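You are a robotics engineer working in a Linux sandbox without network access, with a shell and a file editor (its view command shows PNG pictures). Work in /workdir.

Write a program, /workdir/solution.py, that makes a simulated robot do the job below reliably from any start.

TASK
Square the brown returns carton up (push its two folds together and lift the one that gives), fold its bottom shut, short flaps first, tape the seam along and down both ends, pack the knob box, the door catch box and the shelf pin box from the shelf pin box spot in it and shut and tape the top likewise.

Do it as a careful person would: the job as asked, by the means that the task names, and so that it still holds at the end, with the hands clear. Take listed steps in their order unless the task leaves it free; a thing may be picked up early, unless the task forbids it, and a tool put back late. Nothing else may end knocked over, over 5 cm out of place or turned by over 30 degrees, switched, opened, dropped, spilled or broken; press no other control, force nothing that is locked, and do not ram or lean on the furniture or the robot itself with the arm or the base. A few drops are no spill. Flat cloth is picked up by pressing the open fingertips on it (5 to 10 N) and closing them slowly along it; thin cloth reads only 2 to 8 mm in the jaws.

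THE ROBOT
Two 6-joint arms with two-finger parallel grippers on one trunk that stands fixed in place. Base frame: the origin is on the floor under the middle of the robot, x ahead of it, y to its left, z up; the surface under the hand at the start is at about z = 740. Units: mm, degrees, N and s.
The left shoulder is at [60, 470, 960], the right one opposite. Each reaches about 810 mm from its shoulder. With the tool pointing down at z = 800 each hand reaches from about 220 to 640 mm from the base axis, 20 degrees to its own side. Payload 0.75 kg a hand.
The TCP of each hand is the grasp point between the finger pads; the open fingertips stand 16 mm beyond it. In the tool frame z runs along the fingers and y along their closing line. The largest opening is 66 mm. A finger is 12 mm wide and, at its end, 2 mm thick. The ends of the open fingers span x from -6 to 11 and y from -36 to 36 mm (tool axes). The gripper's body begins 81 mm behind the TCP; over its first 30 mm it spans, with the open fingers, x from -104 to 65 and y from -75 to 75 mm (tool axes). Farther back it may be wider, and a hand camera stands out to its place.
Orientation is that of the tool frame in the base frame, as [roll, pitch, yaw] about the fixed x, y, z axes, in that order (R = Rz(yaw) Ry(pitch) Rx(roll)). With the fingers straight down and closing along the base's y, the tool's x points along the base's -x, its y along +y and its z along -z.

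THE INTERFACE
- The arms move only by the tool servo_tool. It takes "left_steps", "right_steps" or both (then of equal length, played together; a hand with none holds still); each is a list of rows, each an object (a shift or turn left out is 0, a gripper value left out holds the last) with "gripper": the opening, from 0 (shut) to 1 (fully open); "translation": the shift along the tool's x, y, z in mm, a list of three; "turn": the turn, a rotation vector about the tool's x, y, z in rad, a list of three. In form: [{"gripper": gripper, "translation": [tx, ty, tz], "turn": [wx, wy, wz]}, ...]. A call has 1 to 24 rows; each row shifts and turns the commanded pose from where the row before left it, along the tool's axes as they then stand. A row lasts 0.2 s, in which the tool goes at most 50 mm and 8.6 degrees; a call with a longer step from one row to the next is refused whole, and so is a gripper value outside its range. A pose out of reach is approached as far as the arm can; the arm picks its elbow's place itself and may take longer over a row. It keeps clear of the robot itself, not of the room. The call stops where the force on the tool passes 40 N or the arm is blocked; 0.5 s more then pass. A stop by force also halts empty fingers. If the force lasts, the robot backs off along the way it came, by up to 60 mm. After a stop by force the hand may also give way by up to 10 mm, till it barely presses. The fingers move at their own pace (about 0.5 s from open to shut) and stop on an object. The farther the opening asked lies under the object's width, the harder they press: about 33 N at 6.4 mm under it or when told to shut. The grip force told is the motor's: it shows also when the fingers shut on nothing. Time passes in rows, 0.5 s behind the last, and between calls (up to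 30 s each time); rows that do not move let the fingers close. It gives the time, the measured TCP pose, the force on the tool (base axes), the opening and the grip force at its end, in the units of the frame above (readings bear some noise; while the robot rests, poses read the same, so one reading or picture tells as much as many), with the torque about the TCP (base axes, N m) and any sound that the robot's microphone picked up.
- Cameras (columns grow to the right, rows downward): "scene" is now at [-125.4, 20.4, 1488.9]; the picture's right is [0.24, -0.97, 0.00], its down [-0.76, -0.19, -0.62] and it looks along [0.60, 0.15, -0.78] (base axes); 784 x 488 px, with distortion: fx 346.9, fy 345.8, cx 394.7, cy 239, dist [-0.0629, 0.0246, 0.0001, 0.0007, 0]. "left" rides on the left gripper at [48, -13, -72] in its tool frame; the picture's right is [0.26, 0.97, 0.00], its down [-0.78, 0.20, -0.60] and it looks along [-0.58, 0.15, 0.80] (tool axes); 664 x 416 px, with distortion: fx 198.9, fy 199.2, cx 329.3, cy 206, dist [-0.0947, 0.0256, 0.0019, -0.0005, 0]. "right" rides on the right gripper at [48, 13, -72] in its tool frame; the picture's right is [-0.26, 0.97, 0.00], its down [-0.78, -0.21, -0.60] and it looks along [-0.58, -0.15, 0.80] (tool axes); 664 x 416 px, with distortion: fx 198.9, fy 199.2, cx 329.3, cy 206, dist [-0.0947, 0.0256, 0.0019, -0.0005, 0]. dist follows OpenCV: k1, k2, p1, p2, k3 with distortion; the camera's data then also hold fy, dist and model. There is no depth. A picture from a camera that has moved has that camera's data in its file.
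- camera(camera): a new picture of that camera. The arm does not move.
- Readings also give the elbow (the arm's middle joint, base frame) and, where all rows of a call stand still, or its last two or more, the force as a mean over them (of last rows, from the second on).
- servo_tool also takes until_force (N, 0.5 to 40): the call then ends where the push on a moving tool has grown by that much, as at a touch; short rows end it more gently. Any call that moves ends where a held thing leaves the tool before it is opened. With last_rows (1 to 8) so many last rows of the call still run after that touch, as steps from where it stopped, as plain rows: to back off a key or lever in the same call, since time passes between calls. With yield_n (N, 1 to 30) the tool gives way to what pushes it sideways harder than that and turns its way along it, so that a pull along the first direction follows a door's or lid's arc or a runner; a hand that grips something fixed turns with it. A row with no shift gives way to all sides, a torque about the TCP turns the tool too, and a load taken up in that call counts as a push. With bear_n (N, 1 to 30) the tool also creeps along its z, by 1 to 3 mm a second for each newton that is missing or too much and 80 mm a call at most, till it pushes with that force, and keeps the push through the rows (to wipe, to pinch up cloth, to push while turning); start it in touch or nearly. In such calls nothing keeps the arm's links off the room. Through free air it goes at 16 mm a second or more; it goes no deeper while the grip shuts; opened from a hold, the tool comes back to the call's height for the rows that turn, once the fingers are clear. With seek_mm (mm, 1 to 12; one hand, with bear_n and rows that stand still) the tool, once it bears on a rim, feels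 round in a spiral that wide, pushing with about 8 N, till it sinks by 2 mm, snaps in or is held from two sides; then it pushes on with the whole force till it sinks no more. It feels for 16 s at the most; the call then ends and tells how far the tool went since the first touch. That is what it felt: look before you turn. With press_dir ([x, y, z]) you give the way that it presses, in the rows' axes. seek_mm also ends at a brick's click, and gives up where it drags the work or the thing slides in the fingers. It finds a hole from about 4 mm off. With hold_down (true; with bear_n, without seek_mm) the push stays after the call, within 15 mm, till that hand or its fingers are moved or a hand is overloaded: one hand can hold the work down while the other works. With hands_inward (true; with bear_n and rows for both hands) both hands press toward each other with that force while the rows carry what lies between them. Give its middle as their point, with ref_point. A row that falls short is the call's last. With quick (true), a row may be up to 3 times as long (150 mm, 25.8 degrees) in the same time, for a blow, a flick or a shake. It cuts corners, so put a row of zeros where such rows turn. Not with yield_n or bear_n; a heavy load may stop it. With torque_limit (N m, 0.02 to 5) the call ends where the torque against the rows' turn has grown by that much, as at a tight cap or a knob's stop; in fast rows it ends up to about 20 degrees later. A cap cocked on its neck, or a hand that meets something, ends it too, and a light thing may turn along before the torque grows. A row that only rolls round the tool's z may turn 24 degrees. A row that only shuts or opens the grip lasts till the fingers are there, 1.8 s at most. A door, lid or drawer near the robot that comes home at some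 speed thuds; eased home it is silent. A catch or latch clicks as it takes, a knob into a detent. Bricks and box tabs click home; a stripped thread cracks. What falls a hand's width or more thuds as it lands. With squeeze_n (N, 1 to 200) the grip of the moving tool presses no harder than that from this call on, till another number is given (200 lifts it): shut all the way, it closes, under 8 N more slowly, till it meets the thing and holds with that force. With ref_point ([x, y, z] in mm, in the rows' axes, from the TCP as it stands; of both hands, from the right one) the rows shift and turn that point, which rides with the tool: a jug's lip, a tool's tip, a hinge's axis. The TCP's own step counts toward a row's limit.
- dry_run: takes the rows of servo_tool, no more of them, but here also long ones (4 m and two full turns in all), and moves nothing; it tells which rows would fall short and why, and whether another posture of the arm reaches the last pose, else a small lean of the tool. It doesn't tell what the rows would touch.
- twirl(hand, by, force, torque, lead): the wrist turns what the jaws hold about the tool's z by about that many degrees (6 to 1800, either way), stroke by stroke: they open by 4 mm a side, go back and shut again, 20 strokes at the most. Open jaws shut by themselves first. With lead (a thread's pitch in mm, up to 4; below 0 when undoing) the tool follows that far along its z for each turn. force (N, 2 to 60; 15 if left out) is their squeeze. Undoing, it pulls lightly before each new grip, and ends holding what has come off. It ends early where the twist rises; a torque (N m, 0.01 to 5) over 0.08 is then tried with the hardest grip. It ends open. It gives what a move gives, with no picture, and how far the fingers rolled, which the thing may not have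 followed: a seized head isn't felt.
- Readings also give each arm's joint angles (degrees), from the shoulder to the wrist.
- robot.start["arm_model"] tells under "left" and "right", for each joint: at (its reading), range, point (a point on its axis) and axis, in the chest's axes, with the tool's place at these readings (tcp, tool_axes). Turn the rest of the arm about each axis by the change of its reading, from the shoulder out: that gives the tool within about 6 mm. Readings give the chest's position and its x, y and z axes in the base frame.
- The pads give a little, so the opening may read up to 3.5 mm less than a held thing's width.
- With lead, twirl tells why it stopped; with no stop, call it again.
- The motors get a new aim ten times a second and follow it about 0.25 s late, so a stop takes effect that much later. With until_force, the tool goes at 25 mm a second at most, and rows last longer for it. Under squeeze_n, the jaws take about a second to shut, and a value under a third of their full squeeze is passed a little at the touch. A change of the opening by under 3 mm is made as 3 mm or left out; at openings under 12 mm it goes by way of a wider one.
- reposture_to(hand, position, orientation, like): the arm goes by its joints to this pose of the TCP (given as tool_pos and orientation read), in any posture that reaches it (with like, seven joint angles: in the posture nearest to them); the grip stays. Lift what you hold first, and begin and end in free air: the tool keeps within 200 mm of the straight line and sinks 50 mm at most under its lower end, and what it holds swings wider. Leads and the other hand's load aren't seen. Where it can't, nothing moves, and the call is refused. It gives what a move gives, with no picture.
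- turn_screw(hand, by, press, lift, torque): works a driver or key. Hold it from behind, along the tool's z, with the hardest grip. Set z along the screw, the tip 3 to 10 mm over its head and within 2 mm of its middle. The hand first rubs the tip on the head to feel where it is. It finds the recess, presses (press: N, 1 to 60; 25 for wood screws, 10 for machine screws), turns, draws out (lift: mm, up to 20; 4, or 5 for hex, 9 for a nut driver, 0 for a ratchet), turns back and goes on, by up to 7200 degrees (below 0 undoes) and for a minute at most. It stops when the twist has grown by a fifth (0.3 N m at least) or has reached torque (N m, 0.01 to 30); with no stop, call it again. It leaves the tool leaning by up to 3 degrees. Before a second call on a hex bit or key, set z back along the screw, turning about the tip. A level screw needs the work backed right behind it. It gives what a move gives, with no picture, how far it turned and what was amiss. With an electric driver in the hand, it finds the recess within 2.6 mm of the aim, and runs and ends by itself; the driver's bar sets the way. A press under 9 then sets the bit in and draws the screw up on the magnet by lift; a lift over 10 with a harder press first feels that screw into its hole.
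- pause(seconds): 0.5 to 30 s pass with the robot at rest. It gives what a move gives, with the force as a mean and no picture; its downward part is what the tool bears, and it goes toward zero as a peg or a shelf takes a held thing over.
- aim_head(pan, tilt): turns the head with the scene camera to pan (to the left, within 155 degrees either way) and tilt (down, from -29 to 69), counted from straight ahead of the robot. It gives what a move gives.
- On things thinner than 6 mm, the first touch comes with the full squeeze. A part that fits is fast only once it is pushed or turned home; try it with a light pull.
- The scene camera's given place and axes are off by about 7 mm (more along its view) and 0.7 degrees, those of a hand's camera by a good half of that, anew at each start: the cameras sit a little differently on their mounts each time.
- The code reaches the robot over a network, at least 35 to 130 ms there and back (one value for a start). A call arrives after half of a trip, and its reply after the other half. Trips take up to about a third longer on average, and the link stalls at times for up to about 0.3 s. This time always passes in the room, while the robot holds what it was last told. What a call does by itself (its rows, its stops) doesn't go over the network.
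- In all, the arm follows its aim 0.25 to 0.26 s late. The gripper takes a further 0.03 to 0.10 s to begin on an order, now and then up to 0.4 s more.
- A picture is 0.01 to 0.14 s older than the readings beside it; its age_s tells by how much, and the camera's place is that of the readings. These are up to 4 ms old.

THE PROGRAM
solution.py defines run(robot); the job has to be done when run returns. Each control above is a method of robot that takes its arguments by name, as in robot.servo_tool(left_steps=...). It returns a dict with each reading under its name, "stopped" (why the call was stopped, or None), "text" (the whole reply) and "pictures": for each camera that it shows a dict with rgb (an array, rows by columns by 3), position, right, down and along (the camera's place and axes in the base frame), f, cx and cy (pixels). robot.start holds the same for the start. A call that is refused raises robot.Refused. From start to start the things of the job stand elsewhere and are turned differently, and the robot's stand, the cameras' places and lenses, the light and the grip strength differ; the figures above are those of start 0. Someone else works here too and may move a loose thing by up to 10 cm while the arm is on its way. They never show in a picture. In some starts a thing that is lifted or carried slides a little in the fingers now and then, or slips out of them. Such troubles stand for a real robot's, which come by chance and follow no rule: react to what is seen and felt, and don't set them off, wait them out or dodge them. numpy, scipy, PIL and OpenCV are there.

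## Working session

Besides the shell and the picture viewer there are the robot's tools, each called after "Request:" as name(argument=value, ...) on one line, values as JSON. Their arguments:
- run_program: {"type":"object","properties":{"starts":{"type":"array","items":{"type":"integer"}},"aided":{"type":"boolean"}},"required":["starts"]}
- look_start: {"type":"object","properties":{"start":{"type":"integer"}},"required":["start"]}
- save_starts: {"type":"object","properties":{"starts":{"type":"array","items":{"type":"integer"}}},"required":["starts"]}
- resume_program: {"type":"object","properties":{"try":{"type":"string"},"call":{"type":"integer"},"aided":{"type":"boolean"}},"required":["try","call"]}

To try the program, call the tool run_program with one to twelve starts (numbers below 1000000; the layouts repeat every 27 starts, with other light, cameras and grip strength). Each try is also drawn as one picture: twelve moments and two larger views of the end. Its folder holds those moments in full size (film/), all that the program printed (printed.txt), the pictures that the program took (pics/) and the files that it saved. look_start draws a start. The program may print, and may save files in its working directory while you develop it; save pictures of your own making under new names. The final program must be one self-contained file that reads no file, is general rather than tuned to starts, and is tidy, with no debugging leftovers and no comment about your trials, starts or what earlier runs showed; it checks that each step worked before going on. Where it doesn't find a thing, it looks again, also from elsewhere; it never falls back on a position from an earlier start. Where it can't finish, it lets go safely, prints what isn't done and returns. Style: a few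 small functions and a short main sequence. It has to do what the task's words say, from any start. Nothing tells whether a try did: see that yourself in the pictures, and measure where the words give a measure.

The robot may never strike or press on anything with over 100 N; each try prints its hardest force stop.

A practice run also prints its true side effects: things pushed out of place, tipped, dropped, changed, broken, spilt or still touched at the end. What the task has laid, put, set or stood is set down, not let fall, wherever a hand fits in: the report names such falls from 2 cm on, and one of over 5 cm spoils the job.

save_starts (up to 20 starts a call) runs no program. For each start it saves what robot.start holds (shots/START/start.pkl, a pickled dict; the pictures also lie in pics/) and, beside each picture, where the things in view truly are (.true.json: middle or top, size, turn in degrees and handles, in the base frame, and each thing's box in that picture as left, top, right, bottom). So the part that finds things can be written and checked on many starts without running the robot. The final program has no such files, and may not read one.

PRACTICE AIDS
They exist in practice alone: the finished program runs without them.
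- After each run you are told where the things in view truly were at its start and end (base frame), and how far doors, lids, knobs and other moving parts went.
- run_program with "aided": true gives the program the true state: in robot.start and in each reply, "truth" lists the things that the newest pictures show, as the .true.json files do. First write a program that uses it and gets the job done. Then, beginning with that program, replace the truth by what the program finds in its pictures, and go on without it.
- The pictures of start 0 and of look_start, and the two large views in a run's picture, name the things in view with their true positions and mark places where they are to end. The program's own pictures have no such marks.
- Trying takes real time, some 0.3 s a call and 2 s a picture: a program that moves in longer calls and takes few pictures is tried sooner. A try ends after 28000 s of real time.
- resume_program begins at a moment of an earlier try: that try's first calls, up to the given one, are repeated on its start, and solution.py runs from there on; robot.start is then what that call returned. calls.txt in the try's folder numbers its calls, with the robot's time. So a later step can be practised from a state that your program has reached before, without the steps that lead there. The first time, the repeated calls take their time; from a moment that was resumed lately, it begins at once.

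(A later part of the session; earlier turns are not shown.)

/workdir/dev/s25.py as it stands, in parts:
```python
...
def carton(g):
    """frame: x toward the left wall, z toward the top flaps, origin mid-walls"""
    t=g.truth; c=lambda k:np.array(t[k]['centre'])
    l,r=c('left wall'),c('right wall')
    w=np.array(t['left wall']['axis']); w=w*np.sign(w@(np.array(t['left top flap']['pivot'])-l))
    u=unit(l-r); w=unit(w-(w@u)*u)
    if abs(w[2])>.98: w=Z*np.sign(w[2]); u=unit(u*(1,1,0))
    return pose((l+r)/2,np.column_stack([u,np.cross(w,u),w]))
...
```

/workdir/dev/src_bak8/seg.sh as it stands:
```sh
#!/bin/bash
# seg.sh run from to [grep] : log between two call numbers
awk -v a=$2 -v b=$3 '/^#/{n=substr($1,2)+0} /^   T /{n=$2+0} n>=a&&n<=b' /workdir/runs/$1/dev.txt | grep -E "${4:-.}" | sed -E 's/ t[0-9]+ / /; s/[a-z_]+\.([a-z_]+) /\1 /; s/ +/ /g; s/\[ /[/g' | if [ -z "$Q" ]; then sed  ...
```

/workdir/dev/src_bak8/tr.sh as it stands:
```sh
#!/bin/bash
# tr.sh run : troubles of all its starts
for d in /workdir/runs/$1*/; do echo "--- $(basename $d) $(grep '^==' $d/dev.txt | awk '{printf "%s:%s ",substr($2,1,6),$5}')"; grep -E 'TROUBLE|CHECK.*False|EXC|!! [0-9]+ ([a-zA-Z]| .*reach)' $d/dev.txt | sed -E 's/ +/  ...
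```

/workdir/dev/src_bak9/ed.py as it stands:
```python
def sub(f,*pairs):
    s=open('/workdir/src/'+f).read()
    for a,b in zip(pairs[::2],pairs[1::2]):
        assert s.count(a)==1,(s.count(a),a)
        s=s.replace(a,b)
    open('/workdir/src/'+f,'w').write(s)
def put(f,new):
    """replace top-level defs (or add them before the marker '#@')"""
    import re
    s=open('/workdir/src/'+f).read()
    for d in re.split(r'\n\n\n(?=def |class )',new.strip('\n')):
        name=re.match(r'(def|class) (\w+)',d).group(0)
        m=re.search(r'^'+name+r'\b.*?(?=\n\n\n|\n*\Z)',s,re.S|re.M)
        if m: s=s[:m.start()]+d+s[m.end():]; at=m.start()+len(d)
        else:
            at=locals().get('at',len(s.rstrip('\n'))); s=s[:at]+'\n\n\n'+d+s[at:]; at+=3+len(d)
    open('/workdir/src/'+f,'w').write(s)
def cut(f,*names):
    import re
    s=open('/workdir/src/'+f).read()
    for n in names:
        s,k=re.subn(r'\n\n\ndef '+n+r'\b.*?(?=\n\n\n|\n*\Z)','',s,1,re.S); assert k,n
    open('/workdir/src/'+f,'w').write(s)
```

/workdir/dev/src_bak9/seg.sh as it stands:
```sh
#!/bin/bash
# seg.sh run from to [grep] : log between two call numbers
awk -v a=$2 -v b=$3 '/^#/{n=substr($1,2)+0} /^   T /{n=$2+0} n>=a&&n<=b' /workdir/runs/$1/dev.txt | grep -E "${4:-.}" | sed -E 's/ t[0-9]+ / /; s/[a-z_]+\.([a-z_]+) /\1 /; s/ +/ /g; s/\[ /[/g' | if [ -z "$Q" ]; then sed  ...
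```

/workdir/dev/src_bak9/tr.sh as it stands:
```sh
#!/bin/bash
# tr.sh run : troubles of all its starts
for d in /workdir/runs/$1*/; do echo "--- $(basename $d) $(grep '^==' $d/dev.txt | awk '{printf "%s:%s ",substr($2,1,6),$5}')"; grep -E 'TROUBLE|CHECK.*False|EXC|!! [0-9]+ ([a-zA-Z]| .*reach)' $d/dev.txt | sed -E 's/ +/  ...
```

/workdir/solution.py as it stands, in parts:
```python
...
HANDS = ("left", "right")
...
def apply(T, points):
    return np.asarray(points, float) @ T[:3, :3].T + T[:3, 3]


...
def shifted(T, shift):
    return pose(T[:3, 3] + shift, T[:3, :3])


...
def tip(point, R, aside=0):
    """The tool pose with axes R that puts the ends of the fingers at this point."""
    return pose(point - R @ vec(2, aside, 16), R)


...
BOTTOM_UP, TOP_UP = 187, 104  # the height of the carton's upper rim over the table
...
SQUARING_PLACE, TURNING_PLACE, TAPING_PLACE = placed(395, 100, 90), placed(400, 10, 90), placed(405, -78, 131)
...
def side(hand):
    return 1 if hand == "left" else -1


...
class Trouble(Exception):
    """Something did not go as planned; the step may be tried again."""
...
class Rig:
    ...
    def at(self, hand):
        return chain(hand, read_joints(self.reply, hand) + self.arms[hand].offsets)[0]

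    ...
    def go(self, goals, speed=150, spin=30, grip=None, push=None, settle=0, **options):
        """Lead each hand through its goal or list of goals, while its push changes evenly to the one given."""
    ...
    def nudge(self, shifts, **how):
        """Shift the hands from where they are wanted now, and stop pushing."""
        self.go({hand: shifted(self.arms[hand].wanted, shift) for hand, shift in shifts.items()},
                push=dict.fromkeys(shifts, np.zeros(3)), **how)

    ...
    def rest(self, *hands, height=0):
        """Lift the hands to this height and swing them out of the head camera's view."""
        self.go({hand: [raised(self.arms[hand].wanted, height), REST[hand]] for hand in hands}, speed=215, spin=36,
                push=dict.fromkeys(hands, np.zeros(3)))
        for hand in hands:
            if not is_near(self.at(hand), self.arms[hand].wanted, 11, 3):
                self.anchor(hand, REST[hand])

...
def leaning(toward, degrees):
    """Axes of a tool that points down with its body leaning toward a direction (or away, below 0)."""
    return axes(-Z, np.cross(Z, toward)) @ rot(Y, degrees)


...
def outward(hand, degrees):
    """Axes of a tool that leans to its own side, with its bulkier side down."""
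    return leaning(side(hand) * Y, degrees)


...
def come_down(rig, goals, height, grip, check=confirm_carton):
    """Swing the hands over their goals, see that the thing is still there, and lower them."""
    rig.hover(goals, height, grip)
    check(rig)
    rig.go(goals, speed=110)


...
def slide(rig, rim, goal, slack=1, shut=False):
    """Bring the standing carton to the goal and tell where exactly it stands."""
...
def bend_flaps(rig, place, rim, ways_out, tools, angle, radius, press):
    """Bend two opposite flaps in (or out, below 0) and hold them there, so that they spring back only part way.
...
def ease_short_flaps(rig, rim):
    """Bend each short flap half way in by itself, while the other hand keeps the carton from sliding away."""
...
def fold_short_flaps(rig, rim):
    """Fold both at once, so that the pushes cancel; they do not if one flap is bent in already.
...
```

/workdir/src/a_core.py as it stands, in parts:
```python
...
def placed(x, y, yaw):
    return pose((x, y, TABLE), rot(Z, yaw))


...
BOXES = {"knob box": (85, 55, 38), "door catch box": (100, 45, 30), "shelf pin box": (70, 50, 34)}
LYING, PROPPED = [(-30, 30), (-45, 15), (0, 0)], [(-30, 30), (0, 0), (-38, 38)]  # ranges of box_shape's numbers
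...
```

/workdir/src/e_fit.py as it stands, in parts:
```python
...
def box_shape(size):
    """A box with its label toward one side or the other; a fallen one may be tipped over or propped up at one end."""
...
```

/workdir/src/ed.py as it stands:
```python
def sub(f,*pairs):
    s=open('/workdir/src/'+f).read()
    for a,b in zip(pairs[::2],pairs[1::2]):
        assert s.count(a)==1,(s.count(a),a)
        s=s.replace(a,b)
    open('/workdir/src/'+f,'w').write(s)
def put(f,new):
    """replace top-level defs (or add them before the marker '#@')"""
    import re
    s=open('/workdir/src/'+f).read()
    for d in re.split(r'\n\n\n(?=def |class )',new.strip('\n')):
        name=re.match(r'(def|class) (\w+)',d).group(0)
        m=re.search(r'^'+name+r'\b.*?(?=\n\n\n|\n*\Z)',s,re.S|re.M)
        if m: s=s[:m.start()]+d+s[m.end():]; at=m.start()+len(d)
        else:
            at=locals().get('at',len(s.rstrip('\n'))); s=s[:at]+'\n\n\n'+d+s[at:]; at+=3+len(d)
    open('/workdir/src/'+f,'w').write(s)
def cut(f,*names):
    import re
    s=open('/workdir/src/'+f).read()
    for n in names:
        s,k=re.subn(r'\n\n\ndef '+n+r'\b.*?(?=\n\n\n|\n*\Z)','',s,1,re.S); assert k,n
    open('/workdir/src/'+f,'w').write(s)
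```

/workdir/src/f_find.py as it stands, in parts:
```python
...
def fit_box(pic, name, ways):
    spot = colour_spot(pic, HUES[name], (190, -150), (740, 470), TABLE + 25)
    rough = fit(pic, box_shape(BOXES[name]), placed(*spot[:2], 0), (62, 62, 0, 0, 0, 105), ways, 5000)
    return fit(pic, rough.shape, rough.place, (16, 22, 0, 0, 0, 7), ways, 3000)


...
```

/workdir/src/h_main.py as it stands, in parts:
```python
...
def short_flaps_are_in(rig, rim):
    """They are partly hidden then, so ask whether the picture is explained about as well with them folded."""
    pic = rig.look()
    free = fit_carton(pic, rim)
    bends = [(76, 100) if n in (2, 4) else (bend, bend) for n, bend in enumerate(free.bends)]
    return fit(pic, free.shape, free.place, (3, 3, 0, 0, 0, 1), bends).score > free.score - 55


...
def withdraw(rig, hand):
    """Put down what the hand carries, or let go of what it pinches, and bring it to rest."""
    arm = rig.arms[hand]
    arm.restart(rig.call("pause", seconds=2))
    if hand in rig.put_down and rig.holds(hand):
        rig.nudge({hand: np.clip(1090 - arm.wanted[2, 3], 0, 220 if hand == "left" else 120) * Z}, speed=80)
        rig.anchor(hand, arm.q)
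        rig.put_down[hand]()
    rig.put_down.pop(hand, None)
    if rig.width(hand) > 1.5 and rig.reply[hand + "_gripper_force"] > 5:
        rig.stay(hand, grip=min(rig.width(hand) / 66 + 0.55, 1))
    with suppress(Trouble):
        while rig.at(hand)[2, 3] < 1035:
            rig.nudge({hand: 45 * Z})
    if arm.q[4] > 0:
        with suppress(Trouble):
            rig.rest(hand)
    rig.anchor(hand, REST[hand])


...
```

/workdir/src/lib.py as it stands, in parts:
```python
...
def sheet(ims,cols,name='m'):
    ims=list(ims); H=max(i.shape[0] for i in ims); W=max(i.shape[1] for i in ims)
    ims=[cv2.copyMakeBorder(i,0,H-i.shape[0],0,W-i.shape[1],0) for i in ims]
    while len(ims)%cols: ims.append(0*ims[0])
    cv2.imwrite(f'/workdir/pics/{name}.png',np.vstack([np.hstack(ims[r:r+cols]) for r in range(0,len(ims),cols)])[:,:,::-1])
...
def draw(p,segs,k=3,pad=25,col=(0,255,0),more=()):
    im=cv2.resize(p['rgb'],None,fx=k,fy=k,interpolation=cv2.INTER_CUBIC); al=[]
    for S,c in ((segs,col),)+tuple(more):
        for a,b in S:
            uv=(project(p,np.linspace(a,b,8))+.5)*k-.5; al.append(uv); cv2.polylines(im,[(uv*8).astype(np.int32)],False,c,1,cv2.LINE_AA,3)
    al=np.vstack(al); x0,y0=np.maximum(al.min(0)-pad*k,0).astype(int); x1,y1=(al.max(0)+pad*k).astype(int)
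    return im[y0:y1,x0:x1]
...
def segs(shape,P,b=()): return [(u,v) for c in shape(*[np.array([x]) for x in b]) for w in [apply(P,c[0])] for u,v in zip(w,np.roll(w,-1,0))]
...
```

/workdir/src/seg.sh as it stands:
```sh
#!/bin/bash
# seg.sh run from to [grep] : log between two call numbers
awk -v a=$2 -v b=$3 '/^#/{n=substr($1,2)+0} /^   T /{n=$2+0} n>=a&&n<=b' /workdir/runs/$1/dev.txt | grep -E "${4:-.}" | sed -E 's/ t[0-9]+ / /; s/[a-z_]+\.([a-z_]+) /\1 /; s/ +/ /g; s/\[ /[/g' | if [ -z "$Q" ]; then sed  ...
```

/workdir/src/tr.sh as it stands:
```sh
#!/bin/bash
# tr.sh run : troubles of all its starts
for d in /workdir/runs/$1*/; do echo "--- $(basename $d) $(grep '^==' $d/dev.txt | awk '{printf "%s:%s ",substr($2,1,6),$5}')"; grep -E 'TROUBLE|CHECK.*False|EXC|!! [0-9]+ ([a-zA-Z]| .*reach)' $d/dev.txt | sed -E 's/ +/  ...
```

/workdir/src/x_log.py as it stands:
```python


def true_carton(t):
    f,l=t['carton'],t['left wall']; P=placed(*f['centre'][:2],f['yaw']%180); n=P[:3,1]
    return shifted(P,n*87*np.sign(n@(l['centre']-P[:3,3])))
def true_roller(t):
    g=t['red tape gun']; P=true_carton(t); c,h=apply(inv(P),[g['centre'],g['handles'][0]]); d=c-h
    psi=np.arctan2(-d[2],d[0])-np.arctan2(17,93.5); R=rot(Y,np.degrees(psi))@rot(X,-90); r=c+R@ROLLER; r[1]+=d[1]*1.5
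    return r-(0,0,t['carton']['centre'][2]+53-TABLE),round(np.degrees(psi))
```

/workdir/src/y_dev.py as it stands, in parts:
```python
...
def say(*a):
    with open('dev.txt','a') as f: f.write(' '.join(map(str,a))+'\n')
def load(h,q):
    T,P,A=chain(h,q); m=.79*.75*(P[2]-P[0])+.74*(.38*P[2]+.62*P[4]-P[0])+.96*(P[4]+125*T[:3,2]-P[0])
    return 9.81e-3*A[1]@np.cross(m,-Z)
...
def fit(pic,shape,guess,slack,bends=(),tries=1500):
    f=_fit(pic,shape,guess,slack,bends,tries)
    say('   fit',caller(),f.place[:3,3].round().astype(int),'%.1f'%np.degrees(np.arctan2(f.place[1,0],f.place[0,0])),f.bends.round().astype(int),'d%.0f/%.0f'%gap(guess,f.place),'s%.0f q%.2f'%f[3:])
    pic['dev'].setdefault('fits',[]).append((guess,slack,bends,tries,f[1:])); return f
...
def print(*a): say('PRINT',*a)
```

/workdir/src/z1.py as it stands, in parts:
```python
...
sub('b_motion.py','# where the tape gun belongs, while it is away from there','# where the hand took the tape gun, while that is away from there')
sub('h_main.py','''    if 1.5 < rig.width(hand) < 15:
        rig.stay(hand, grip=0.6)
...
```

```bash
cd /workdir/src; cat > /tmp/e3.py <<'EOF'
from ed import *
sub('h_main.py','free.score - 55','free.score - 28',
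'''    with suppress(Trouble):
        while rig.at(hand)[2, 3] < 1035:''','''    with suppress(Trouble):
        if rig.at(hand)[2, 3] < 1035:  # back along the fingers first, lest they lift what they are wedged against
            rig.nudge({hand: -40 * arm.wanted[:3, 2]}, speed=60)
    with suppress(Trouble):
        while rig.at(hand)[2, 3] < 1035:''')
EOF
./py /tmp/e3.py; cat > x_jam.py <<'EOF'


FULL=PLAN; LIED=set(); _in=short_flaps_are_in; _fold=fold_short_flaps
def PLAN(): return [s for s in FULL() if not s[0].startswith('short')]
def lie(rig,rim):
    if JAM and rim not in LIED: LIED.add(rim); return True
    return short_flaps_are_in(rig,rim)
_long=fold_long_flaps
def jam_long(rig,rim):
    place = slide(rig, rim, TAPING_PLACE)
    if rig.carton.bends[1] < 15 and not lie(rig, rim):
        ease_short_flaps(rig,rim) if JAM else ease_one(rig,rim)
        fold_short_flaps(rig, rim); raise Trouble("a short flap was still up")
    tools = {"left": place[:3, :3] @ leaning(1.1 * X - Y, 40), "right": place[:3, :3] @ leaning(-Y, -35)}
    bend_flaps(rig, place, rim, {hand: -87 * side(hand) * Y for hand in HANDS}, tools, 90, 58, 6)
def ease_one(rig,rim):
    hand,other=HANDS if rim==TOP_UP else HANDS[::-1]
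    place, away = slide(rig, rim, TURNING_PLACE, 1.5), 25 * side(other) * Y
    prop = tip(apply(place, (130 * side(other), 0, rim - 18)), outward(other, 40))
    come_down(rig, {other: shifted(prop, away)}, 1030, grip=0); rig.go({other: prop}, speed=40)
    bend_flaps(rig, place, rim - 4, {hand: 122 * side(hand) * X}, {hand: outward(hand, 10)}, 90, 55, 0)
    rig.nudge({other: away}); rig.rest(other, height=1030)
_plan=PLAN
def PLAN(): return [(s[0],s[1],jam_long,*s[3:]) if s[0].startswith('long') else s for s in _plan()]
_run=run
def run(robot):
    globals()['JAM']=int(robot.start['right_tool_pos'][0])%2==0; say('JAM',JAM); _run(robot)
EOF
{ cat [a-h]_*.py x_log.py y_dev.py x_jam.py; echo "LIMIT=5"; } > ../solution.py; python3 -m py_compile ../solution.py; python3 -c "
import pickle
for s in range(56,66): print(s,int(pickle.load(open(f'/workdir/shots/{s}/start.pkl','rb'))['right_tool_pos'][0])%2==0,end='; ')"; df -h /workdir | tail -1
```

```text
56 True; 57 True; 58 False; 59 False; 60 False; 61 False; 62 True; 63 True; 64 False; 65 False; /dev/vda        252G  9.1G   73G  12% /
```

Request:
run_program(starts=[56,57,62,58,60,64], aided=true)

```text
start 56: the program ran to its end; ended at 1065 s after 378 calls; force stops 0; side effects: none; picture: runs/077_start56/film.png
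truly, at the start (base frame, mm): knob box middle [330.0, 104.0, 759.0], turned -105.0 degrees; brown returns carton inside top [446.0, -164.0, 828.0], turned -116.0 degrees; door catch box middle [437.0, 172.0, 755.0], turned -91.0 degrees; shelf pin box middle [538.0, 114.0, 757.0], turned -101.0 degrees; brown returns carton back wall middle [411.0, -336.0, 752.0], turned to 178.0 degrees (shut 90.0, open 0.0); brown returns carton back bottom flap middle [327.0, -294.0, 752.0], turned to 0.0 degrees (shut 90.0, open 0.0); brown returns carton right bottom flap middle [314.0, -327.0, 745.0], turned to -0.0 degrees (shut 90.0, open 0.0); brown returns carton back top flap middle [495.0, -377.0, 752.0], turned to 0.0 degrees (shut 90.0, open 0.0); brown returns carton front bottom flap middle [402.0, -142.0, 742.0], turned to 0.0 degrees (shut 90.0, open 0.0); brown returns carton left wall middle [502.0, -152.0, 749.0], turned to 2.0 degrees (shut 90.0, open 0.0); brown returns carton left bottom flap middle [421.0, -112.0, 749.0], turned to 0.0 degrees (shut 90.0, open 0.0); brown returns carton front top flap middle [570.0, -225.0, 742.0], turned to 0.0 degrees (shut 90.0, open 0.0); brown returns carton left top flap middle [582.0, -192.0, 749.0], turned to 0.0 degrees (shut 90.0, open 0.0); red tape gun middle [448.0, -566.0, 769.0], turned -3.0 degrees
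truly, at the end (base frame, mm): brown returns carton middle [262.0, -84.0, 876.0], turned -52.0 degrees; knob box middle [371.0, 365.0, 759.0], turned -89.0 degrees; brown returns carton inside top [330.0, -31.0, 921.0], turned -52.0 degrees; door catch box middle [456.0, 363.0, 755.0], turned -90.0 degrees; shelf pin box middle [543.0, 361.0, 757.0], turned -90.0 degrees; red tape gun middle [448.0, -566.0, 769.0], turned -3.0 degrees; brown returns carton right bottom flap middle [422.0, -186.0, 966.0], turned to -1.0 degrees (shut 90.0, open 0.0)
truly, parts that move: brown returns carton back wall turns from 90 (shut) to 0 (open) degrees: 178 at the start, 45 to 178 on the way, 139.4 at the end; brown returns carton back bottom flap turns from 90 (shut) to 0 (open) degrees: 0 at the start, 0 to 4.2 on the way, 1.5 at the end; brown returns carton right bottom flap turns from 90 (shut) to 0 (open) degrees: -0 at the start, -1.6 to -0 on the way, -1 at the end; brown returns carton back top flap turns from 90 (shut) to 0 (open) degrees: 0 at the start, -0.1 to 0.7 on the way, -0.1 at the end; brown returns carton front bottom flap turns from 90 (shut) to 0 (open) degrees: 0 at the start, 0 to 3.9 on the way, 1.5 at the end; brown returns carton left wall turns from 90 (shut) to 0 (open) degrees: 2 at the start, 2 to 135 on the way, 40.6 at the end; brown returns carton left bottom flap turns from 90 (shut) to 0 (open) degrees: 0 at the start, -1.4 to 0.3 on the way, -1.2 at the end; brown returns carton front top flap turns from 90 (shut) to 0 (open) degrees: 0 at the start, -1.1 to 0.8 on the way, 0.8 at the end

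start 57: the program ran to its end; ended at 592 s after 192 calls; force stops 0; side effects: none; picture: runs/077_start57/film.png
truly, at the start (base frame, mm): knob box middle [317.0, 114.0, 759.0], turned 155.0 degrees; brown returns carton inside top [372.0, -111.0, 828.0], turned -108.0 degrees; door catch box middle [428.0, 171.0, 755.0], turned 90.0 degrees; shelf pin box middle [537.0, 96.0, 757.0], turned -47.0 degrees; brown returns carton back wall middle [361.0, -286.0, 752.0], turned to 178.0 degrees (shut 90.0, open 0.0); brown returns carton left wall middle [425.0, -92.0, 749.0], turned to 2.0 degrees (shut 90.0, open 0.0); brown returns carton front bottom flap middle [325.0, -96.0, 742.0], turned to 0.0 degrees (shut 90.0, open 0.0); brown returns carton back bottom flap middle [271.0, -257.0, 752.0], turned to 0.0 degrees (shut 90.0, open 0.0); brown returns carton left bottom flap middle [340.0, -64.0, 749.0], turned to 0.0 degrees (shut 90.0, open 0.0); brown returns carton front top flap middle [503.0, -155.0, 742.0], turned to 0.0 degrees (shut 90.0, open 0.0); brown returns carton back top flap middle [450.0, -316.0, 752.0], turned to 0.0 degrees (shut 90.0, open 0.0); brown returns carton left top flap middle [510.0, -120.0, 749.0], turned to 0.0 degrees (shut 90.0, open 0.0); red tape gun middle [455.0, -532.0, 769.0], turned -7.0 degrees; carton leaflet middle [781.0, -248.0, 873.0], turned -101.0 degrees
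truly, at the end (base frame, mm): brown returns carton middle [414.0, -125.0, 742.0], turned -108.0 degrees; knob box middle [387.0, 351.0, 759.0], turned 89.0 degrees; brown returns carton inside top [372.0, -111.0, 828.0], turned -108.0 degrees; door catch box middle [471.0, 351.0, 755.0], turned 89.0 degrees; shelf pin box middle [556.0, 347.0, 757.0], turned -91.0 degrees; red tape gun middle [455.0, -532.0, 769.0], turned -7.0 degrees; brown returns carton right top flap middle [435.0, -348.0, 745.0], turned to -0.0 degrees (shut 90.0, open 0.0); brown returns carton back top flap middle [450.0, -316.0, 752.0], turned to 0.0 degrees (shut 90.0, open 0.0)
truly, parts that move: brown returns carton back wall turns from 90 (shut) to 0 (open) degrees: 178 at the start, 178 to 178 on the way, 178 at the end; brown returns carton left wall turns from 90 (shut) to 0 (open) degrees: 2 at the start, 2 to 2 on the way, 2 at the end; brown returns carton front bottom flap turns from 90 (shut) to 0 (open) degrees: 0 at the start, 0 to 0 on the way, 0 at the end; brown returns carton back bottom flap turns from 90 (shut) to 0 (open) degrees: 0 at the start, 0 to 0 on the way, 0 at the end; brown returns carton left bottom flap turns from 90 (shut) to 0 (open) degrees: 0 at the start, 0 to 0 on the way, 0 at the end; brown returns carton front top flap turns from 90 (shut) to 0 (open) degrees: 0 at the start, 0 to 0 on the way, 0 at the end; brown returns carton back top flap turns from 90 (shut) to 0 (open) degrees: 0 at the start, 0 to 0 on the way, 0 at the end; brown returns carton left top flap turns from 90 (shut) to 0 (open) degrees: 0 at the start, 0 to 0 on the way, 0 at the end

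start 62: the program ran to its end; ended at 1125 s after 361 calls; force stops 0; side effects: none; picture: runs/077_start62/film.png
truly, at the start (base frame, mm): brown returns carton middle [407.0, -124.0, 742.0], turned -73.0 degrees; knob box middle [339.0, 85.0, 759.0], turned -170.0 degrees; brown returns carton inside top [365.0, -137.0, 828.0], turned -73.0 degrees; door catch box middle [431.0, 99.0, 755.0], turned 89.0 degrees; shelf pin box middle [534.0, 163.0, 757.0], turned -83.0 degrees; brown returns carton back bottom flap middle [368.0, -314.0, 752.0], turned to 0.0 degrees (shut 90.0, open 0.0); brown returns carton front bottom flap middle [318.0, -152.0, 742.0], turned to 0.0 degrees (shut 90.0, open 0.0); brown returns carton left bottom flap middle [311.0, -117.0, 749.0], turned to 0.0 degrees (shut 90.0, open 0.0); brown returns carton back wall middle [458.0, -286.0, 752.0], turned to 178.0 degrees (shut 90.0, open 0.0); brown returns carton left wall middle [397.0, -90.0, 749.0], turned to 2.0 degrees (shut 90.0, open 0.0); brown returns carton left top flap middle [482.0, -64.0, 749.0], turned to 0.0 degrees (shut 90.0, open 0.0); brown returns carton back top flap middle [547.0, -258.0, 752.0], turned to 0.0 degrees (shut 90.0, open 0.0); brown returns carton front top flap middle [497.0, -96.0, 742.0], turned to 0.0 degrees (shut 90.0, open 0.0); red tape gun middle [440.0, -510.0, 769.0], turned -2.0 degrees
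truly, at the end (base frame, mm): brown returns carton middle [287.0, -412.0, 876.0], turned -35.0 degrees; knob box middle [371.0, 356.0, 759.0], turned 90.0 degrees; brown returns carton inside top [336.0, -341.0, 921.0], turned -35.0 degrees; door catch box middle [456.0, 359.0, 755.0], turned 90.0 degrees; shelf pin box middle [541.0, 357.0, 757.0], turned -90.0 degrees; brown returns carton right bottom flap middle [465.0, -448.0, 966.0], turned to -1.0 degrees (shut 90.0, open 0.0); brown returns carton front bottom flap middle [287.0, -412.0, 970.0], turned to 0.7 degrees (shut 90.0, open 0.0); brown returns carton right wall middle [465.0, -447.0, 876.0], turned to 58.5 degrees (shut 90.0, open 0.0); brown returns carton back bottom flap middle [444.0, -342.0, 970.0], turned to 1.3 degrees (shut 90.0, open 0.0); brown returns carton left bottom flap middle [267.0, -307.0, 966.0], turned to 1.5 degrees (shut 90.0, open 0.0); red tape gun middle [440.0, -510.0, 769.0], turned -2.0 degrees; brown returns carton back wall middle [444.0, -341.0, 876.0], turned to 121.5 degrees (shut 90.0, open 0.0); brown returns carton right top flap middle [465.0, -447.0, 787.0], turned to 0.0 degrees (shut 90.0, open 0.0); brown returns carton front top flap middle [287.0, -412.0, 783.0], turned to 0.7 degrees (shut 90.0, open 0.0); brown returns carton left wall middle [266.0, -306.0, 876.0], turned to 58.5 degrees (shut 90.0, open 0.0); brown returns carton back top flap middle [445.0, -341.0, 783.0], turned to -0.4 degrees (shut 90.0, open 0.0)
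truly, parts that move: brown returns carton back bottom flap turns from 90 (shut) to 0 (open) degrees: 0 at the start, 0 to 3.9 on the way, 1.3 at the end; brown returns carton front bottom flap turns from 90 (shut) to 0 (open) degrees: 0 at the start, -0.3 to 3.6 on the way, 0.7 at the end; brown returns carton left bottom flap turns from 90 (shut) to 0 (open) degrees: 0 at the start, -1.2 to 1.7 on the way, 1.5 at the end; brown returns carton back wall turns from 90 (shut) to 0 (open) degrees: 178 at the start, 45 to 178 on the way, 121.5 at the end; brown returns carton left wall turns from 90 (shut) to 0 (open) degrees: 2 at the start, 2 to 135 on the way, 58.5 at the end; brown returns carton left top flap turns from 90 (shut) to 0 (open) degrees: 0 at the start, 0 to 0 on the way, 0 at the end; brown returns carton back top flap turns from 90 (shut) to 0 (open) degrees: 0 at the start, -0.4 to 0.8 on the way, -0.4 at the end; brown returns carton front top flap turns from 90 (shut) to 0 (open) degrees: 0 at the start, -0.9 to 1.2 on the way, 0.7 at the end

start 58: the program ran to its end; ended at 3669 s after 1100 calls; force stops 0; side effects: none; picture: runs/077_start58/film.png
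truly, at the start (base frame, mm): knob box middle [319.0, 132.0, 759.0], turned 3.0 degrees; brown returns carton inside top [415.0, -55.0, 828.0], turned -90.0 degrees; door catch box middle [468.0, 162.0, 755.0], turned -86.0 degrees; shelf pin box middle [570.0, 170.0, 757.0], turned -81.0 degrees; brown returns carton left bottom flap middle [370.0, -20.0, 749.0], turned to 0.0 degrees (shut 90.0, open 0.0); brown returns carton front bottom flap middle [366.0, -55.0, 742.0], turned to 0.0 degrees (shut 90.0, open 0.0); brown returns carton back bottom flap middle [366.0, -225.0, 752.0], turned to 0.0 degrees (shut 90.0, open 0.0); brown returns carton left wall middle [460.0, -20.0, 749.0], turned to 2.0 degrees (shut 90.0, open 0.0); brown returns carton back wall middle [460.0, -225.0, 752.0], turned to 178.0 degrees (shut 90.0, open 0.0); brown returns carton left top flap middle [550.0, -20.0, 749.0], turned to 0.0 degrees (shut 90.0, open 0.0); brown returns carton front top flap middle [554.0, -55.0, 742.0], turned to 0.0 degrees (shut 90.0, open 0.0); brown returns carton back top flap middle [554.0, -225.0, 752.0], turned to 0.0 degrees (shut 90.0, open 0.0)
truly, at the end (base frame, mm): brown returns carton middle [338.0, -50.0, 876.0], turned -39.0 degrees; knob box middle [377.0, 354.0, 759.0], turned -90.0 degrees; brown returns carton inside top [393.0, 18.0, 921.0], turned -39.0 degrees; door catch box middle [460.0, 354.0, 755.0], turned -90.0 degrees; shelf pin box middle [547.0, 357.0, 757.0], turned -90.0 degrees; red tape gun middle [470.0, -500.0, 769.0], turned 10.0 degrees; brown returns carton left bottom flap middle [328.0, 51.0, 966.0], turned to 1.4 degrees (shut 90.0, open 0.0)
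truly, parts that move: brown returns carton left bottom flap turns from 90 (shut) to 0 (open) degrees: 0 at the start, -15.9 to 11.3 on the way, 1.4 at the end; brown returns carton front bottom flap turns from 90 (shut) to 0 (open) degrees: 0 at the start, -7.6 to 4.8 on the way, -0.1 at the end; brown returns carton back bottom flap turns from 90 (shut) to 0 (open) degrees: 0 at the start, -6.1 to 0 on the way, -0.7 at the end; brown returns carton left wall turns from 90 (shut) to 0 (open) degrees: 2 at the start, 2 to 135 on the way, 39.5 at the end; brown returns carton back wall turns from 90 (shut) to 0 (open) degrees: 178 at the start, 45 to 178 on the way, 140.5 at the end; brown returns carton left top flap turns from 90 (shut) to 0 (open) degrees: 0 at the start, -2.6 to 0 on the way, -1.3 at the end; brown returns carton front top flap turns from 90 (shut) to 0 (open) degrees: 0 at the start, -5.8 to 5 on the way, 0.5 at the end; brown returns carton back top flap turns from 90 (shut) to 0 (open) degrees: 0 at the start, -2.8 to 6.1 on the way, 1.2 at the end

start 60: the program ran to its end; ended at 1496 s after 430 calls; force stops 0; side effects: none; picture: runs/077_start60/film.png
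truly, at the start (base frame, mm): brown returns carton middle [464.0, -76.0, 742.0], turned -91.0 degrees; knob box middle [309.0, 188.0, 759.0], turned -96.0 degrees; brown returns carton inside top [419.0, -75.0, 828.0], turned -91.0 degrees; door catch box middle [426.0, 208.0, 755.0], turned 109.0 degrees; shelf pin box middle [527.0, 229.0, 757.0], turned -102.0 degrees; brown returns carton front bottom flap middle [370.0, -75.0, 742.0], turned to 0.0 degrees (shut 90.0, open 0.0); brown returns carton back bottom flap middle [368.0, -245.0, 752.0], turned to 0.0 degrees (shut 90.0, open 0.0); brown returns carton left bottom flap middle [374.0, -40.0, 749.0], turned to 0.0 degrees (shut 90.0, open 0.0); brown returns carton back wall middle [462.0, -246.0, 752.0], turned to 178.0 degrees (shut 90.0, open 0.0); brown returns carton left wall middle [464.0, -41.0, 749.0], turned to 2.0 degrees (shut 90.0, open 0.0); brown returns carton front top flap middle [558.0, -77.0, 742.0], turned to 0.0 degrees (shut 90.0, open 0.0); brown returns carton left top flap middle [554.0, -41.0, 749.0], turned to 0.0 degrees (shut 90.0, open 0.0); brown returns carton back top flap middle [556.0, -246.0, 752.0], turned to 0.0 degrees (shut 90.0, open 0.0); red tape gun middle [437.0, -449.0, 769.0], turned 21.0 degrees
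truly, at the end (base frame, mm): brown returns carton middle [341.0, -10.0, 876.0], turned -52.0 degrees; knob box middle [380.0, 357.0, 759.0], turned -90.0 degrees; brown returns carton inside top [409.0, 44.0, 921.0], turned -52.0 degrees; door catch box middle [466.0, 358.0, 755.0], turned 90.0 degrees; shelf pin box middle [552.0, 358.0, 757.0], turned -90.0 degrees; red tape gun middle [437.0, -449.0, 769.0], turned 21.0 degrees; brown returns carton left bottom flap middle [353.0, 82.0, 966.0], turned to 0.2 degrees (shut 90.0, open 0.0); brown returns carton left wall middle [353.0, 82.0, 876.0], turned to 48.2 degrees (shut 90.0, open 0.0)
truly, parts that move: brown returns carton front bottom flap turns from 90 (shut) to 0 (open) degrees: 0 at the start, -3.9 to 3 on the way, 0.7 at the end; brown returns carton back bottom flap turns from 90 (shut) to 0 (open) degrees: 0 at the start, -3.8 to 1.7 on the way, 1.5 at the end; brown returns carton left bottom flap turns from 90 (shut) to 0 (open) degrees: 0 at the start, -1.7 to 6.7 on the way, 0.2 at the end; brown returns carton back wall turns from 90 (shut) to 0 (open) degrees: 178 at the start, 45 to 178 on the way, 140.8 at the end; brown returns carton left wall turns from 90 (shut) to 0 (open) degrees: 2 at the start, 2 to 135 on the way, 48.2 at the end; brown returns carton front top flap turns from 90 (shut) to 0 (open) degrees: 0 at the start, -0.9 to 5 on the way, 1.1 at the end; brown returns carton left top flap turns from 90 (shut) to 0 (open) degrees: 0 at the start, -2.1 to 0 on the way, -1.2 at the end; brown returns carton back top flap turns from 90 (shut) to 0 (open) degrees: 0 at the start, -1.6 to 7.3 on the way, -0.6 at the end

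start 64: the program ran to its end; ended at 2208 s after 709 calls; force stops 2, the hardest at 40 N; side effects: none; picture: runs/077_start64/film.png
truly, at the start (base frame, mm): brown returns carton middle [414.0, -114.0, 742.0], turned -89.0 degrees; knob box middle [312.0, 173.0, 759.0], turned -85.0 degrees; brown returns carton inside top [369.0, -115.0, 828.0], turned -89.0 degrees; door catch box middle [429.0, 119.0, 755.0], turned -105.0 degrees; shelf pin box middle [548.0, 80.0, 757.0], turned -56.0 degrees; brown returns carton left bottom flap middle [324.0, -80.0, 749.0], turned to 0.0 degrees (shut 90.0, open 0.0); brown returns carton front bottom flap middle [320.0, -116.0, 742.0], turned to 0.0 degrees (shut 90.0, open 0.0); brown returns carton left wall middle [414.0, -79.0, 749.0], turned to 2.0 degrees (shut 90.0, open 0.0); brown returns carton back bottom flap middle [322.0, -285.0, 752.0], turned to 0.0 degrees (shut 90.0, open 0.0); brown returns carton back wall middle [416.0, -284.0, 752.0], turned to 178.0 degrees (shut 90.0, open 0.0); brown returns carton left top flap middle [504.0, -78.0, 749.0], turned to 0.0 degrees (shut 90.0, open 0.0); brown returns carton front top flap middle [508.0, -113.0, 742.0], turned to 0.0 degrees (shut 90.0, open 0.0); brown returns carton back top flap middle [510.0, -283.0, 752.0], turned to 0.0 degrees (shut 90.0, open 0.0)
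truly, at the end (base frame, mm): brown returns carton middle [307.0, -93.0, 876.0], turned -47.0 degrees; knob box middle [377.0, 358.0, 759.0], turned -89.0 degrees; brown returns carton inside top [371.0, -34.0, 921.0], turned -47.0 degrees; door catch box middle [461.0, 358.0, 755.0], turned -89.0 degrees; shelf pin box middle [546.0, 358.0, 757.0], turned -90.0 degrees; red tape gun middle [420.0, -499.0, 769.0], turned 19.0 degrees
truly, parts that move: brown returns carton left bottom flap turns from 90 (shut) to 0 (open) degrees: 0 at the start, -6.9 to 103.5 on the way, 61.6 at the end; brown returns carton front bottom flap turns from 90 (shut) to 0 (open) degrees: 0 at the start, -4.9 to 2.5 on the way, 0.2 at the end; brown returns carton left wall turns from 90 (shut) to 0 (open) degrees: 2 at the start, 2 to 135 on the way, 88.3 at the end; brown returns carton back bottom flap turns from 90 (shut) to 0 (open) degrees: 0 at the start, -1.5 to 2.4 on the way, -1.2 at the end; brown returns carton back wall turns from 90 (shut) to 0 (open) degrees: 178 at the start, 45 to 178 on the way, 91.7 at the end; brown returns carton left top flap turns from 90 (shut) to 0 (open) degrees: 0 at the start, -0.1 to 0 on the way, -0.1 at the end; brown returns carton front top flap turns from 90 (shut) to 0 (open) degrees: 0 at the start, -0.6 to 1.2 on the way, 0.8 at the end; brown returns carton back top flap turns from 90 (shut) to 0 (open) degrees: 0 at the start, -0.4 to 2.4 on the way, 0.7 at the end
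```

```bash
cd /workdir/src; W=125 ./tr.sh 077 | grep -v -E 'tints|CHECK' | uniq -c -f3 | cut -c5-; ./seg.sh 077_start57 105 125 | cut -c1-120 | head -20
```

```text
  1 --- 077_start56 survey:0 clear:31 square:112 stand:261 long1:273 
  1 TROUBLE 52 the door catch box has been moved ['clear_table', 'pick_box', 'confirm_box', 'confirm']
  1 TROUBLE in check the carton is not to be seen
  1 TROUBLE 307 the carton is not to be seen ['jam_long', 'slide', 'find_carton', 'search']
  1 TROUBLE in check the carton is not to be seen
  2 TROUBLE 327 the carton is not to be seen ['jam_long', 'slide', 'find_carton', 'search']
  1 TROUBLE in check the carton is not to be seen
  1 TROUBLE 364 the carton is not to be seen ['jam_long', 'slide', 'find_carton', 'search']
  1 TROUBLE in check the carton is not to be seen
  1 EXC Abort('fold the long bottom flaps') [('run', 1545), ('DO', 1564), ('attempt', 1451), ('st', 1557)]
  1 --- 077_start57 survey:0 clear:31 
  5 TROUBLE 92 the shelf pin box has been moved ['clear_table', 'pick_box', 'confirm_box', 'confirm']
  1 EXC Abort('make room on the table') [('run', 1545), ('DO', 1564), ('attempt', 1451), ('st', 1557)]
  1 --- 077_start58 survey:0 clear:31 square:92 stand:132 long1:144 
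  5 TROUBLE 330 a short flap does not go down ['jam_long', 'fold_short_flaps']
  1 EXC Abort('fold the long bottom flaps') [('run', 1545), ('DO', 1564), ('attempt', 1451), ('st', 1557)]
  1 --- 077_start60 survey:0 clear:31 square:82 stand:148 long1:160 
  1 TROUBLE 323 a short flap does not go down ['jam_long', 'fold_short_flaps']
  1 EXC Abort('fold the long bottom flaps') [('run', 1545), ('DO', 1564), ('attempt', 1451), ('st', 1557)]
  1 --- 077_start62 survey:0 clear:31 square:92 stand:140 long1:152 
  4 TROUBLE 214 the carton does not stay where it is put ['jam_long', 'slide']
  1 EXC Abort('fold the long bottom flaps') [('run', 1545), ('DO', 1564), ('attempt', 1451), ('st', 1557)]
  1 --- 077_start64 survey:0 clear:31 square:92 stand:132 long1:144 tape1:439 
  2 TROUBLE 235 stopped in row 2 (right hand): the force on the tool passed its limit at 40 N (the readings are from after the st
  1 TROUBLE 432 the right hand cannot reach [ 471. -31. 1057.] ['jam_long', 'fold_short_flaps', 'slide', 'tow', 'come_down', 'hov
  1 TROUBLE 465 the carton has been moved ['tape_seam', 'confirm_carton', 'confirm']
  1  !! 481 {'right hand out of reach, approached as far as the arm can': "row 2 (row 2: the arm can't take that pose from this p
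  2  !! 482 {'right hand out of reach, approached as far as the arm can': "row 1 (row 1: the arm can't take that pose from this p
  1  !! 484 {'right hand out of reach, approached as far as the arm can': 'row 3 (row 3: joint 6 at its end (1 is at the shoulder
  1 TROUBLE 535 the carton has been moved ['tape_seam', 'confirm_carton', 'confirm']
  1  !! 544 {'right hand out of reach, approached as far as the arm can': "row 8 (row 8: the arm can't take that pose from this p
  1 TROUBLE 590 the carton has been moved ['tape_seam', 'confirm_carton', 'confirm']
  1  !! 599 {'right hand out of reach, approached as far as the arm can': "row 8 (row 8: the arm can't take that pose from this p
  1 TROUBLE 638 the carton has been moved ['tape_seam', 'confirm_carton', 'confirm']
  1  !! 647 {'right hand out of reach, approached as far as the arm can': "row 8 (row 8: the arm can't take that pose from this p
  1 TROUBLE 686 the carton has been moved ['tape_seam', 'confirm_carton', 'confirm']
  1  !! 695 {'right hand out of reach, approached as far as the arm can': "row 8 (row 8: the arm can't take that pose from this p
  1 EXC Abort('tape the bottom') [('run', 1545), ('DO', 1564), ('attempt', 1451), ('st', 1557)]
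 T 105 bt=0
 fit fit_box [370 352 740] 90.8 [5 -44 0] d37/91 s137 q1.18
 fit fit_box [370 352 740] 90.4 [29 -12 0] d0/0 s137 q1.18
 fit fit_box [369 350 740] 89.9 [15 0 -2] d36/90 s139 q1.18
 fit fit_box [369 351 740] 89.9 [27 0 -2] d0/0 s139 q1.18
 fit fit_box [453 355 740] -88.7 [-3 -30 0] d48/89 s119 q1.11
 fit fit_box [453 355 740] -88.7 [-11 -3 0] d0/0 s119 q1.11
 fit fit_box [452 354 740] 90.3 [30 0 -2] d46/90 s119 q1.11
 fit fit_box [452 353 740] 90.1 [3 0 -2] d1/0 s120 q1.12
 fit fit_box [525 350 740] -88.4 [-30 -4 0] d33/88 s119 q1.26
 fit fit_box [525 350 740] -88.9 [-30 -6 0] d0/0 s119 q1.26
 fit fit_box [524 350 740] 91.6 [30 0 1] d33/92 s119 q1.26
 fit fit_box [524 350 740] 91.3 [1 0 2] d0/0 s120 q1.26
CHECK clear False
 fit fit_box [370 352 740] 90.6 [28 -3 0] d37/91 s136 q1.17
 fit fit_box [370 352 740] 90.6 [18 -16 0] d0/0 s136 q1.17
 fit fit_box [370 351 740] -90.0 [-19 0 1] d36/90 s137 q1.18
 fit fit_box [369 350 740] -90.7 [-28 0 2] d1/1 s137 q1.17
 fit fit_box [453 355 740] -88.6 [-20 -41 0] d48/89 s119 q1.11
 fit fit_box [453 355 740] -88.7 [-9 -25 0] d0/0 s119 q1.11
```

```bash
cd /workdir/src; ./seg.sh 077_start57 31 104 'confirm|^   T|TROUB|set_box|stay' | cut -c1-130 | tail -22; cat > v.py <<'EOF'
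from lib import *
P=load('077_start57'); p=[q for q in P if q['n']==105][0]; c=[q for q in P if q['camera']=='left' and q['n']>85][0]
f=fit_box(p,'shelf pin box',LYING); sh=box_shape(BOXES['shelf pin box'])
T=placed(556-17,349,-90)
g=fit(p,sh,T,(5,5,0,0,0,3),LYING,2000); print(f[1:],g[1:])
sheet([draw(p,[],k=7,pad=0,more=[(segs(sh,f.place,f.bends)[:1],(0,255,0)),([(T[:3,3]+(-60,-70,0),T[:3,3]+(-60,-70,1)),(T[:3,3]+(70,70,40),T[:3,3]+(70,70,41))],(0,0,0))]),draw(p,segs(sh,f.place,f.bends),k=7,pad=8),draw(p,segs(sh,g.place,g.bends),k=7,pad=8)],3)
EOF
./py v.py
```

```text
#56 set_box l p[457 356 813] e[-3 0 -2] a1 F[1 0 -5] g44.1 L7.3
#57 set_box l p[458 357 782] e[-2 1 -1] a0 F[2 -1 3] g44.1 L7.5
#58 set_box l p[458 358 766] e[-2 1 -2] a0 F[3 -1 2] g44.1 L7.5
#59 stay l p[458 358 765] e[-2 1 -3] a0 F[1 0 3] g51.2 L7.5
#60 nudge l p[455 365 798] e[-5 1 -4] a1 F[-2 0 -6] g51.2 L7.4
 T 62 doo[471,351,755]89/0
 fit confirm [527 102 740] -45.8 [1 -32 0] d2/1 s611 q1.50
 fit confirm [527 102 740] -45.7 [13 -17 0] d2/1 s612 q1.51
#69 stay l p[520 105 787] e[-1 -1 -2] a0 F[-2 1 9] g0.0 L9.6
 T 72 she[463,155,757]-47/0
 fit confirm [452 160 740] -46.0 [12 -30 0] d1/1 s506 q1.30
 fit confirm [452 160 740] -46.1 [11 -9 0] d1/1 s507 q1.30
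#79 stay l p[450 160 769] e[-2 0 -3] a0 F[1 -1 4] g49.4 L8.7
#81 set_box l p[544 356 813] e[-1 -1 -2] a0 F[-12 2 0] g49.4 L8.9
#82 set_box l p[544 356 784] e[-1 0 -3] a0 F[3 -1 1] g49.4 L9.0
#83 set_box l p[543 356 769] e[-2 0 -3] a0 F[3 0 2] g49.4 L9.1
#84 stay l p[544 356 769] e[-1 0 -3] a0 F[0 0 2] g56.3 L9.1
#85 nudge l p[541 364 799] e[-4 1 -7] a1 F[-2 0 -6] g56.3 L8.9
 T 87 she[556,347,757]-91/0
 fit confirm [526 354 740] 90.8 [30 -10 0] d3/0 s206 q0.84
 fit confirm [541 354 740] 90.6 [-26 -10 0] d16/0 s478 q1.21
TROUBLE 92 the shelf pin box has been moved ['clear_table', 'pick_box', 'confirm_box', 'confirm']
(array([[  0.02,   1.  ,   0.  , 524.89],
       [ -1.  ,   0.02,   0.  , 350.52],
       [  0.  ,   0.  ,   1.  , 740.  ],
       [  0.  ,   0.  ,   0.  ,   1.  ]]), array([-26.52, -45.  ,   0.  ]), np.float64(119.59011719166807), np.float64(1.266839921384824)) (array([[  0.01,   1.  ,   0.  , 538.8 ],
       [ -1.  ,   0.01,   0.  , 351.46],
       [  0.  ,   0.  ,   1.  , 740.  ],
       [  0.  ,   0.  ,   0.  ,   1.  ]]), array([ 16.71, -33.41,   0.  ]), np.float64(113.52881791102351), np.float64(1.2566216101935863))
```

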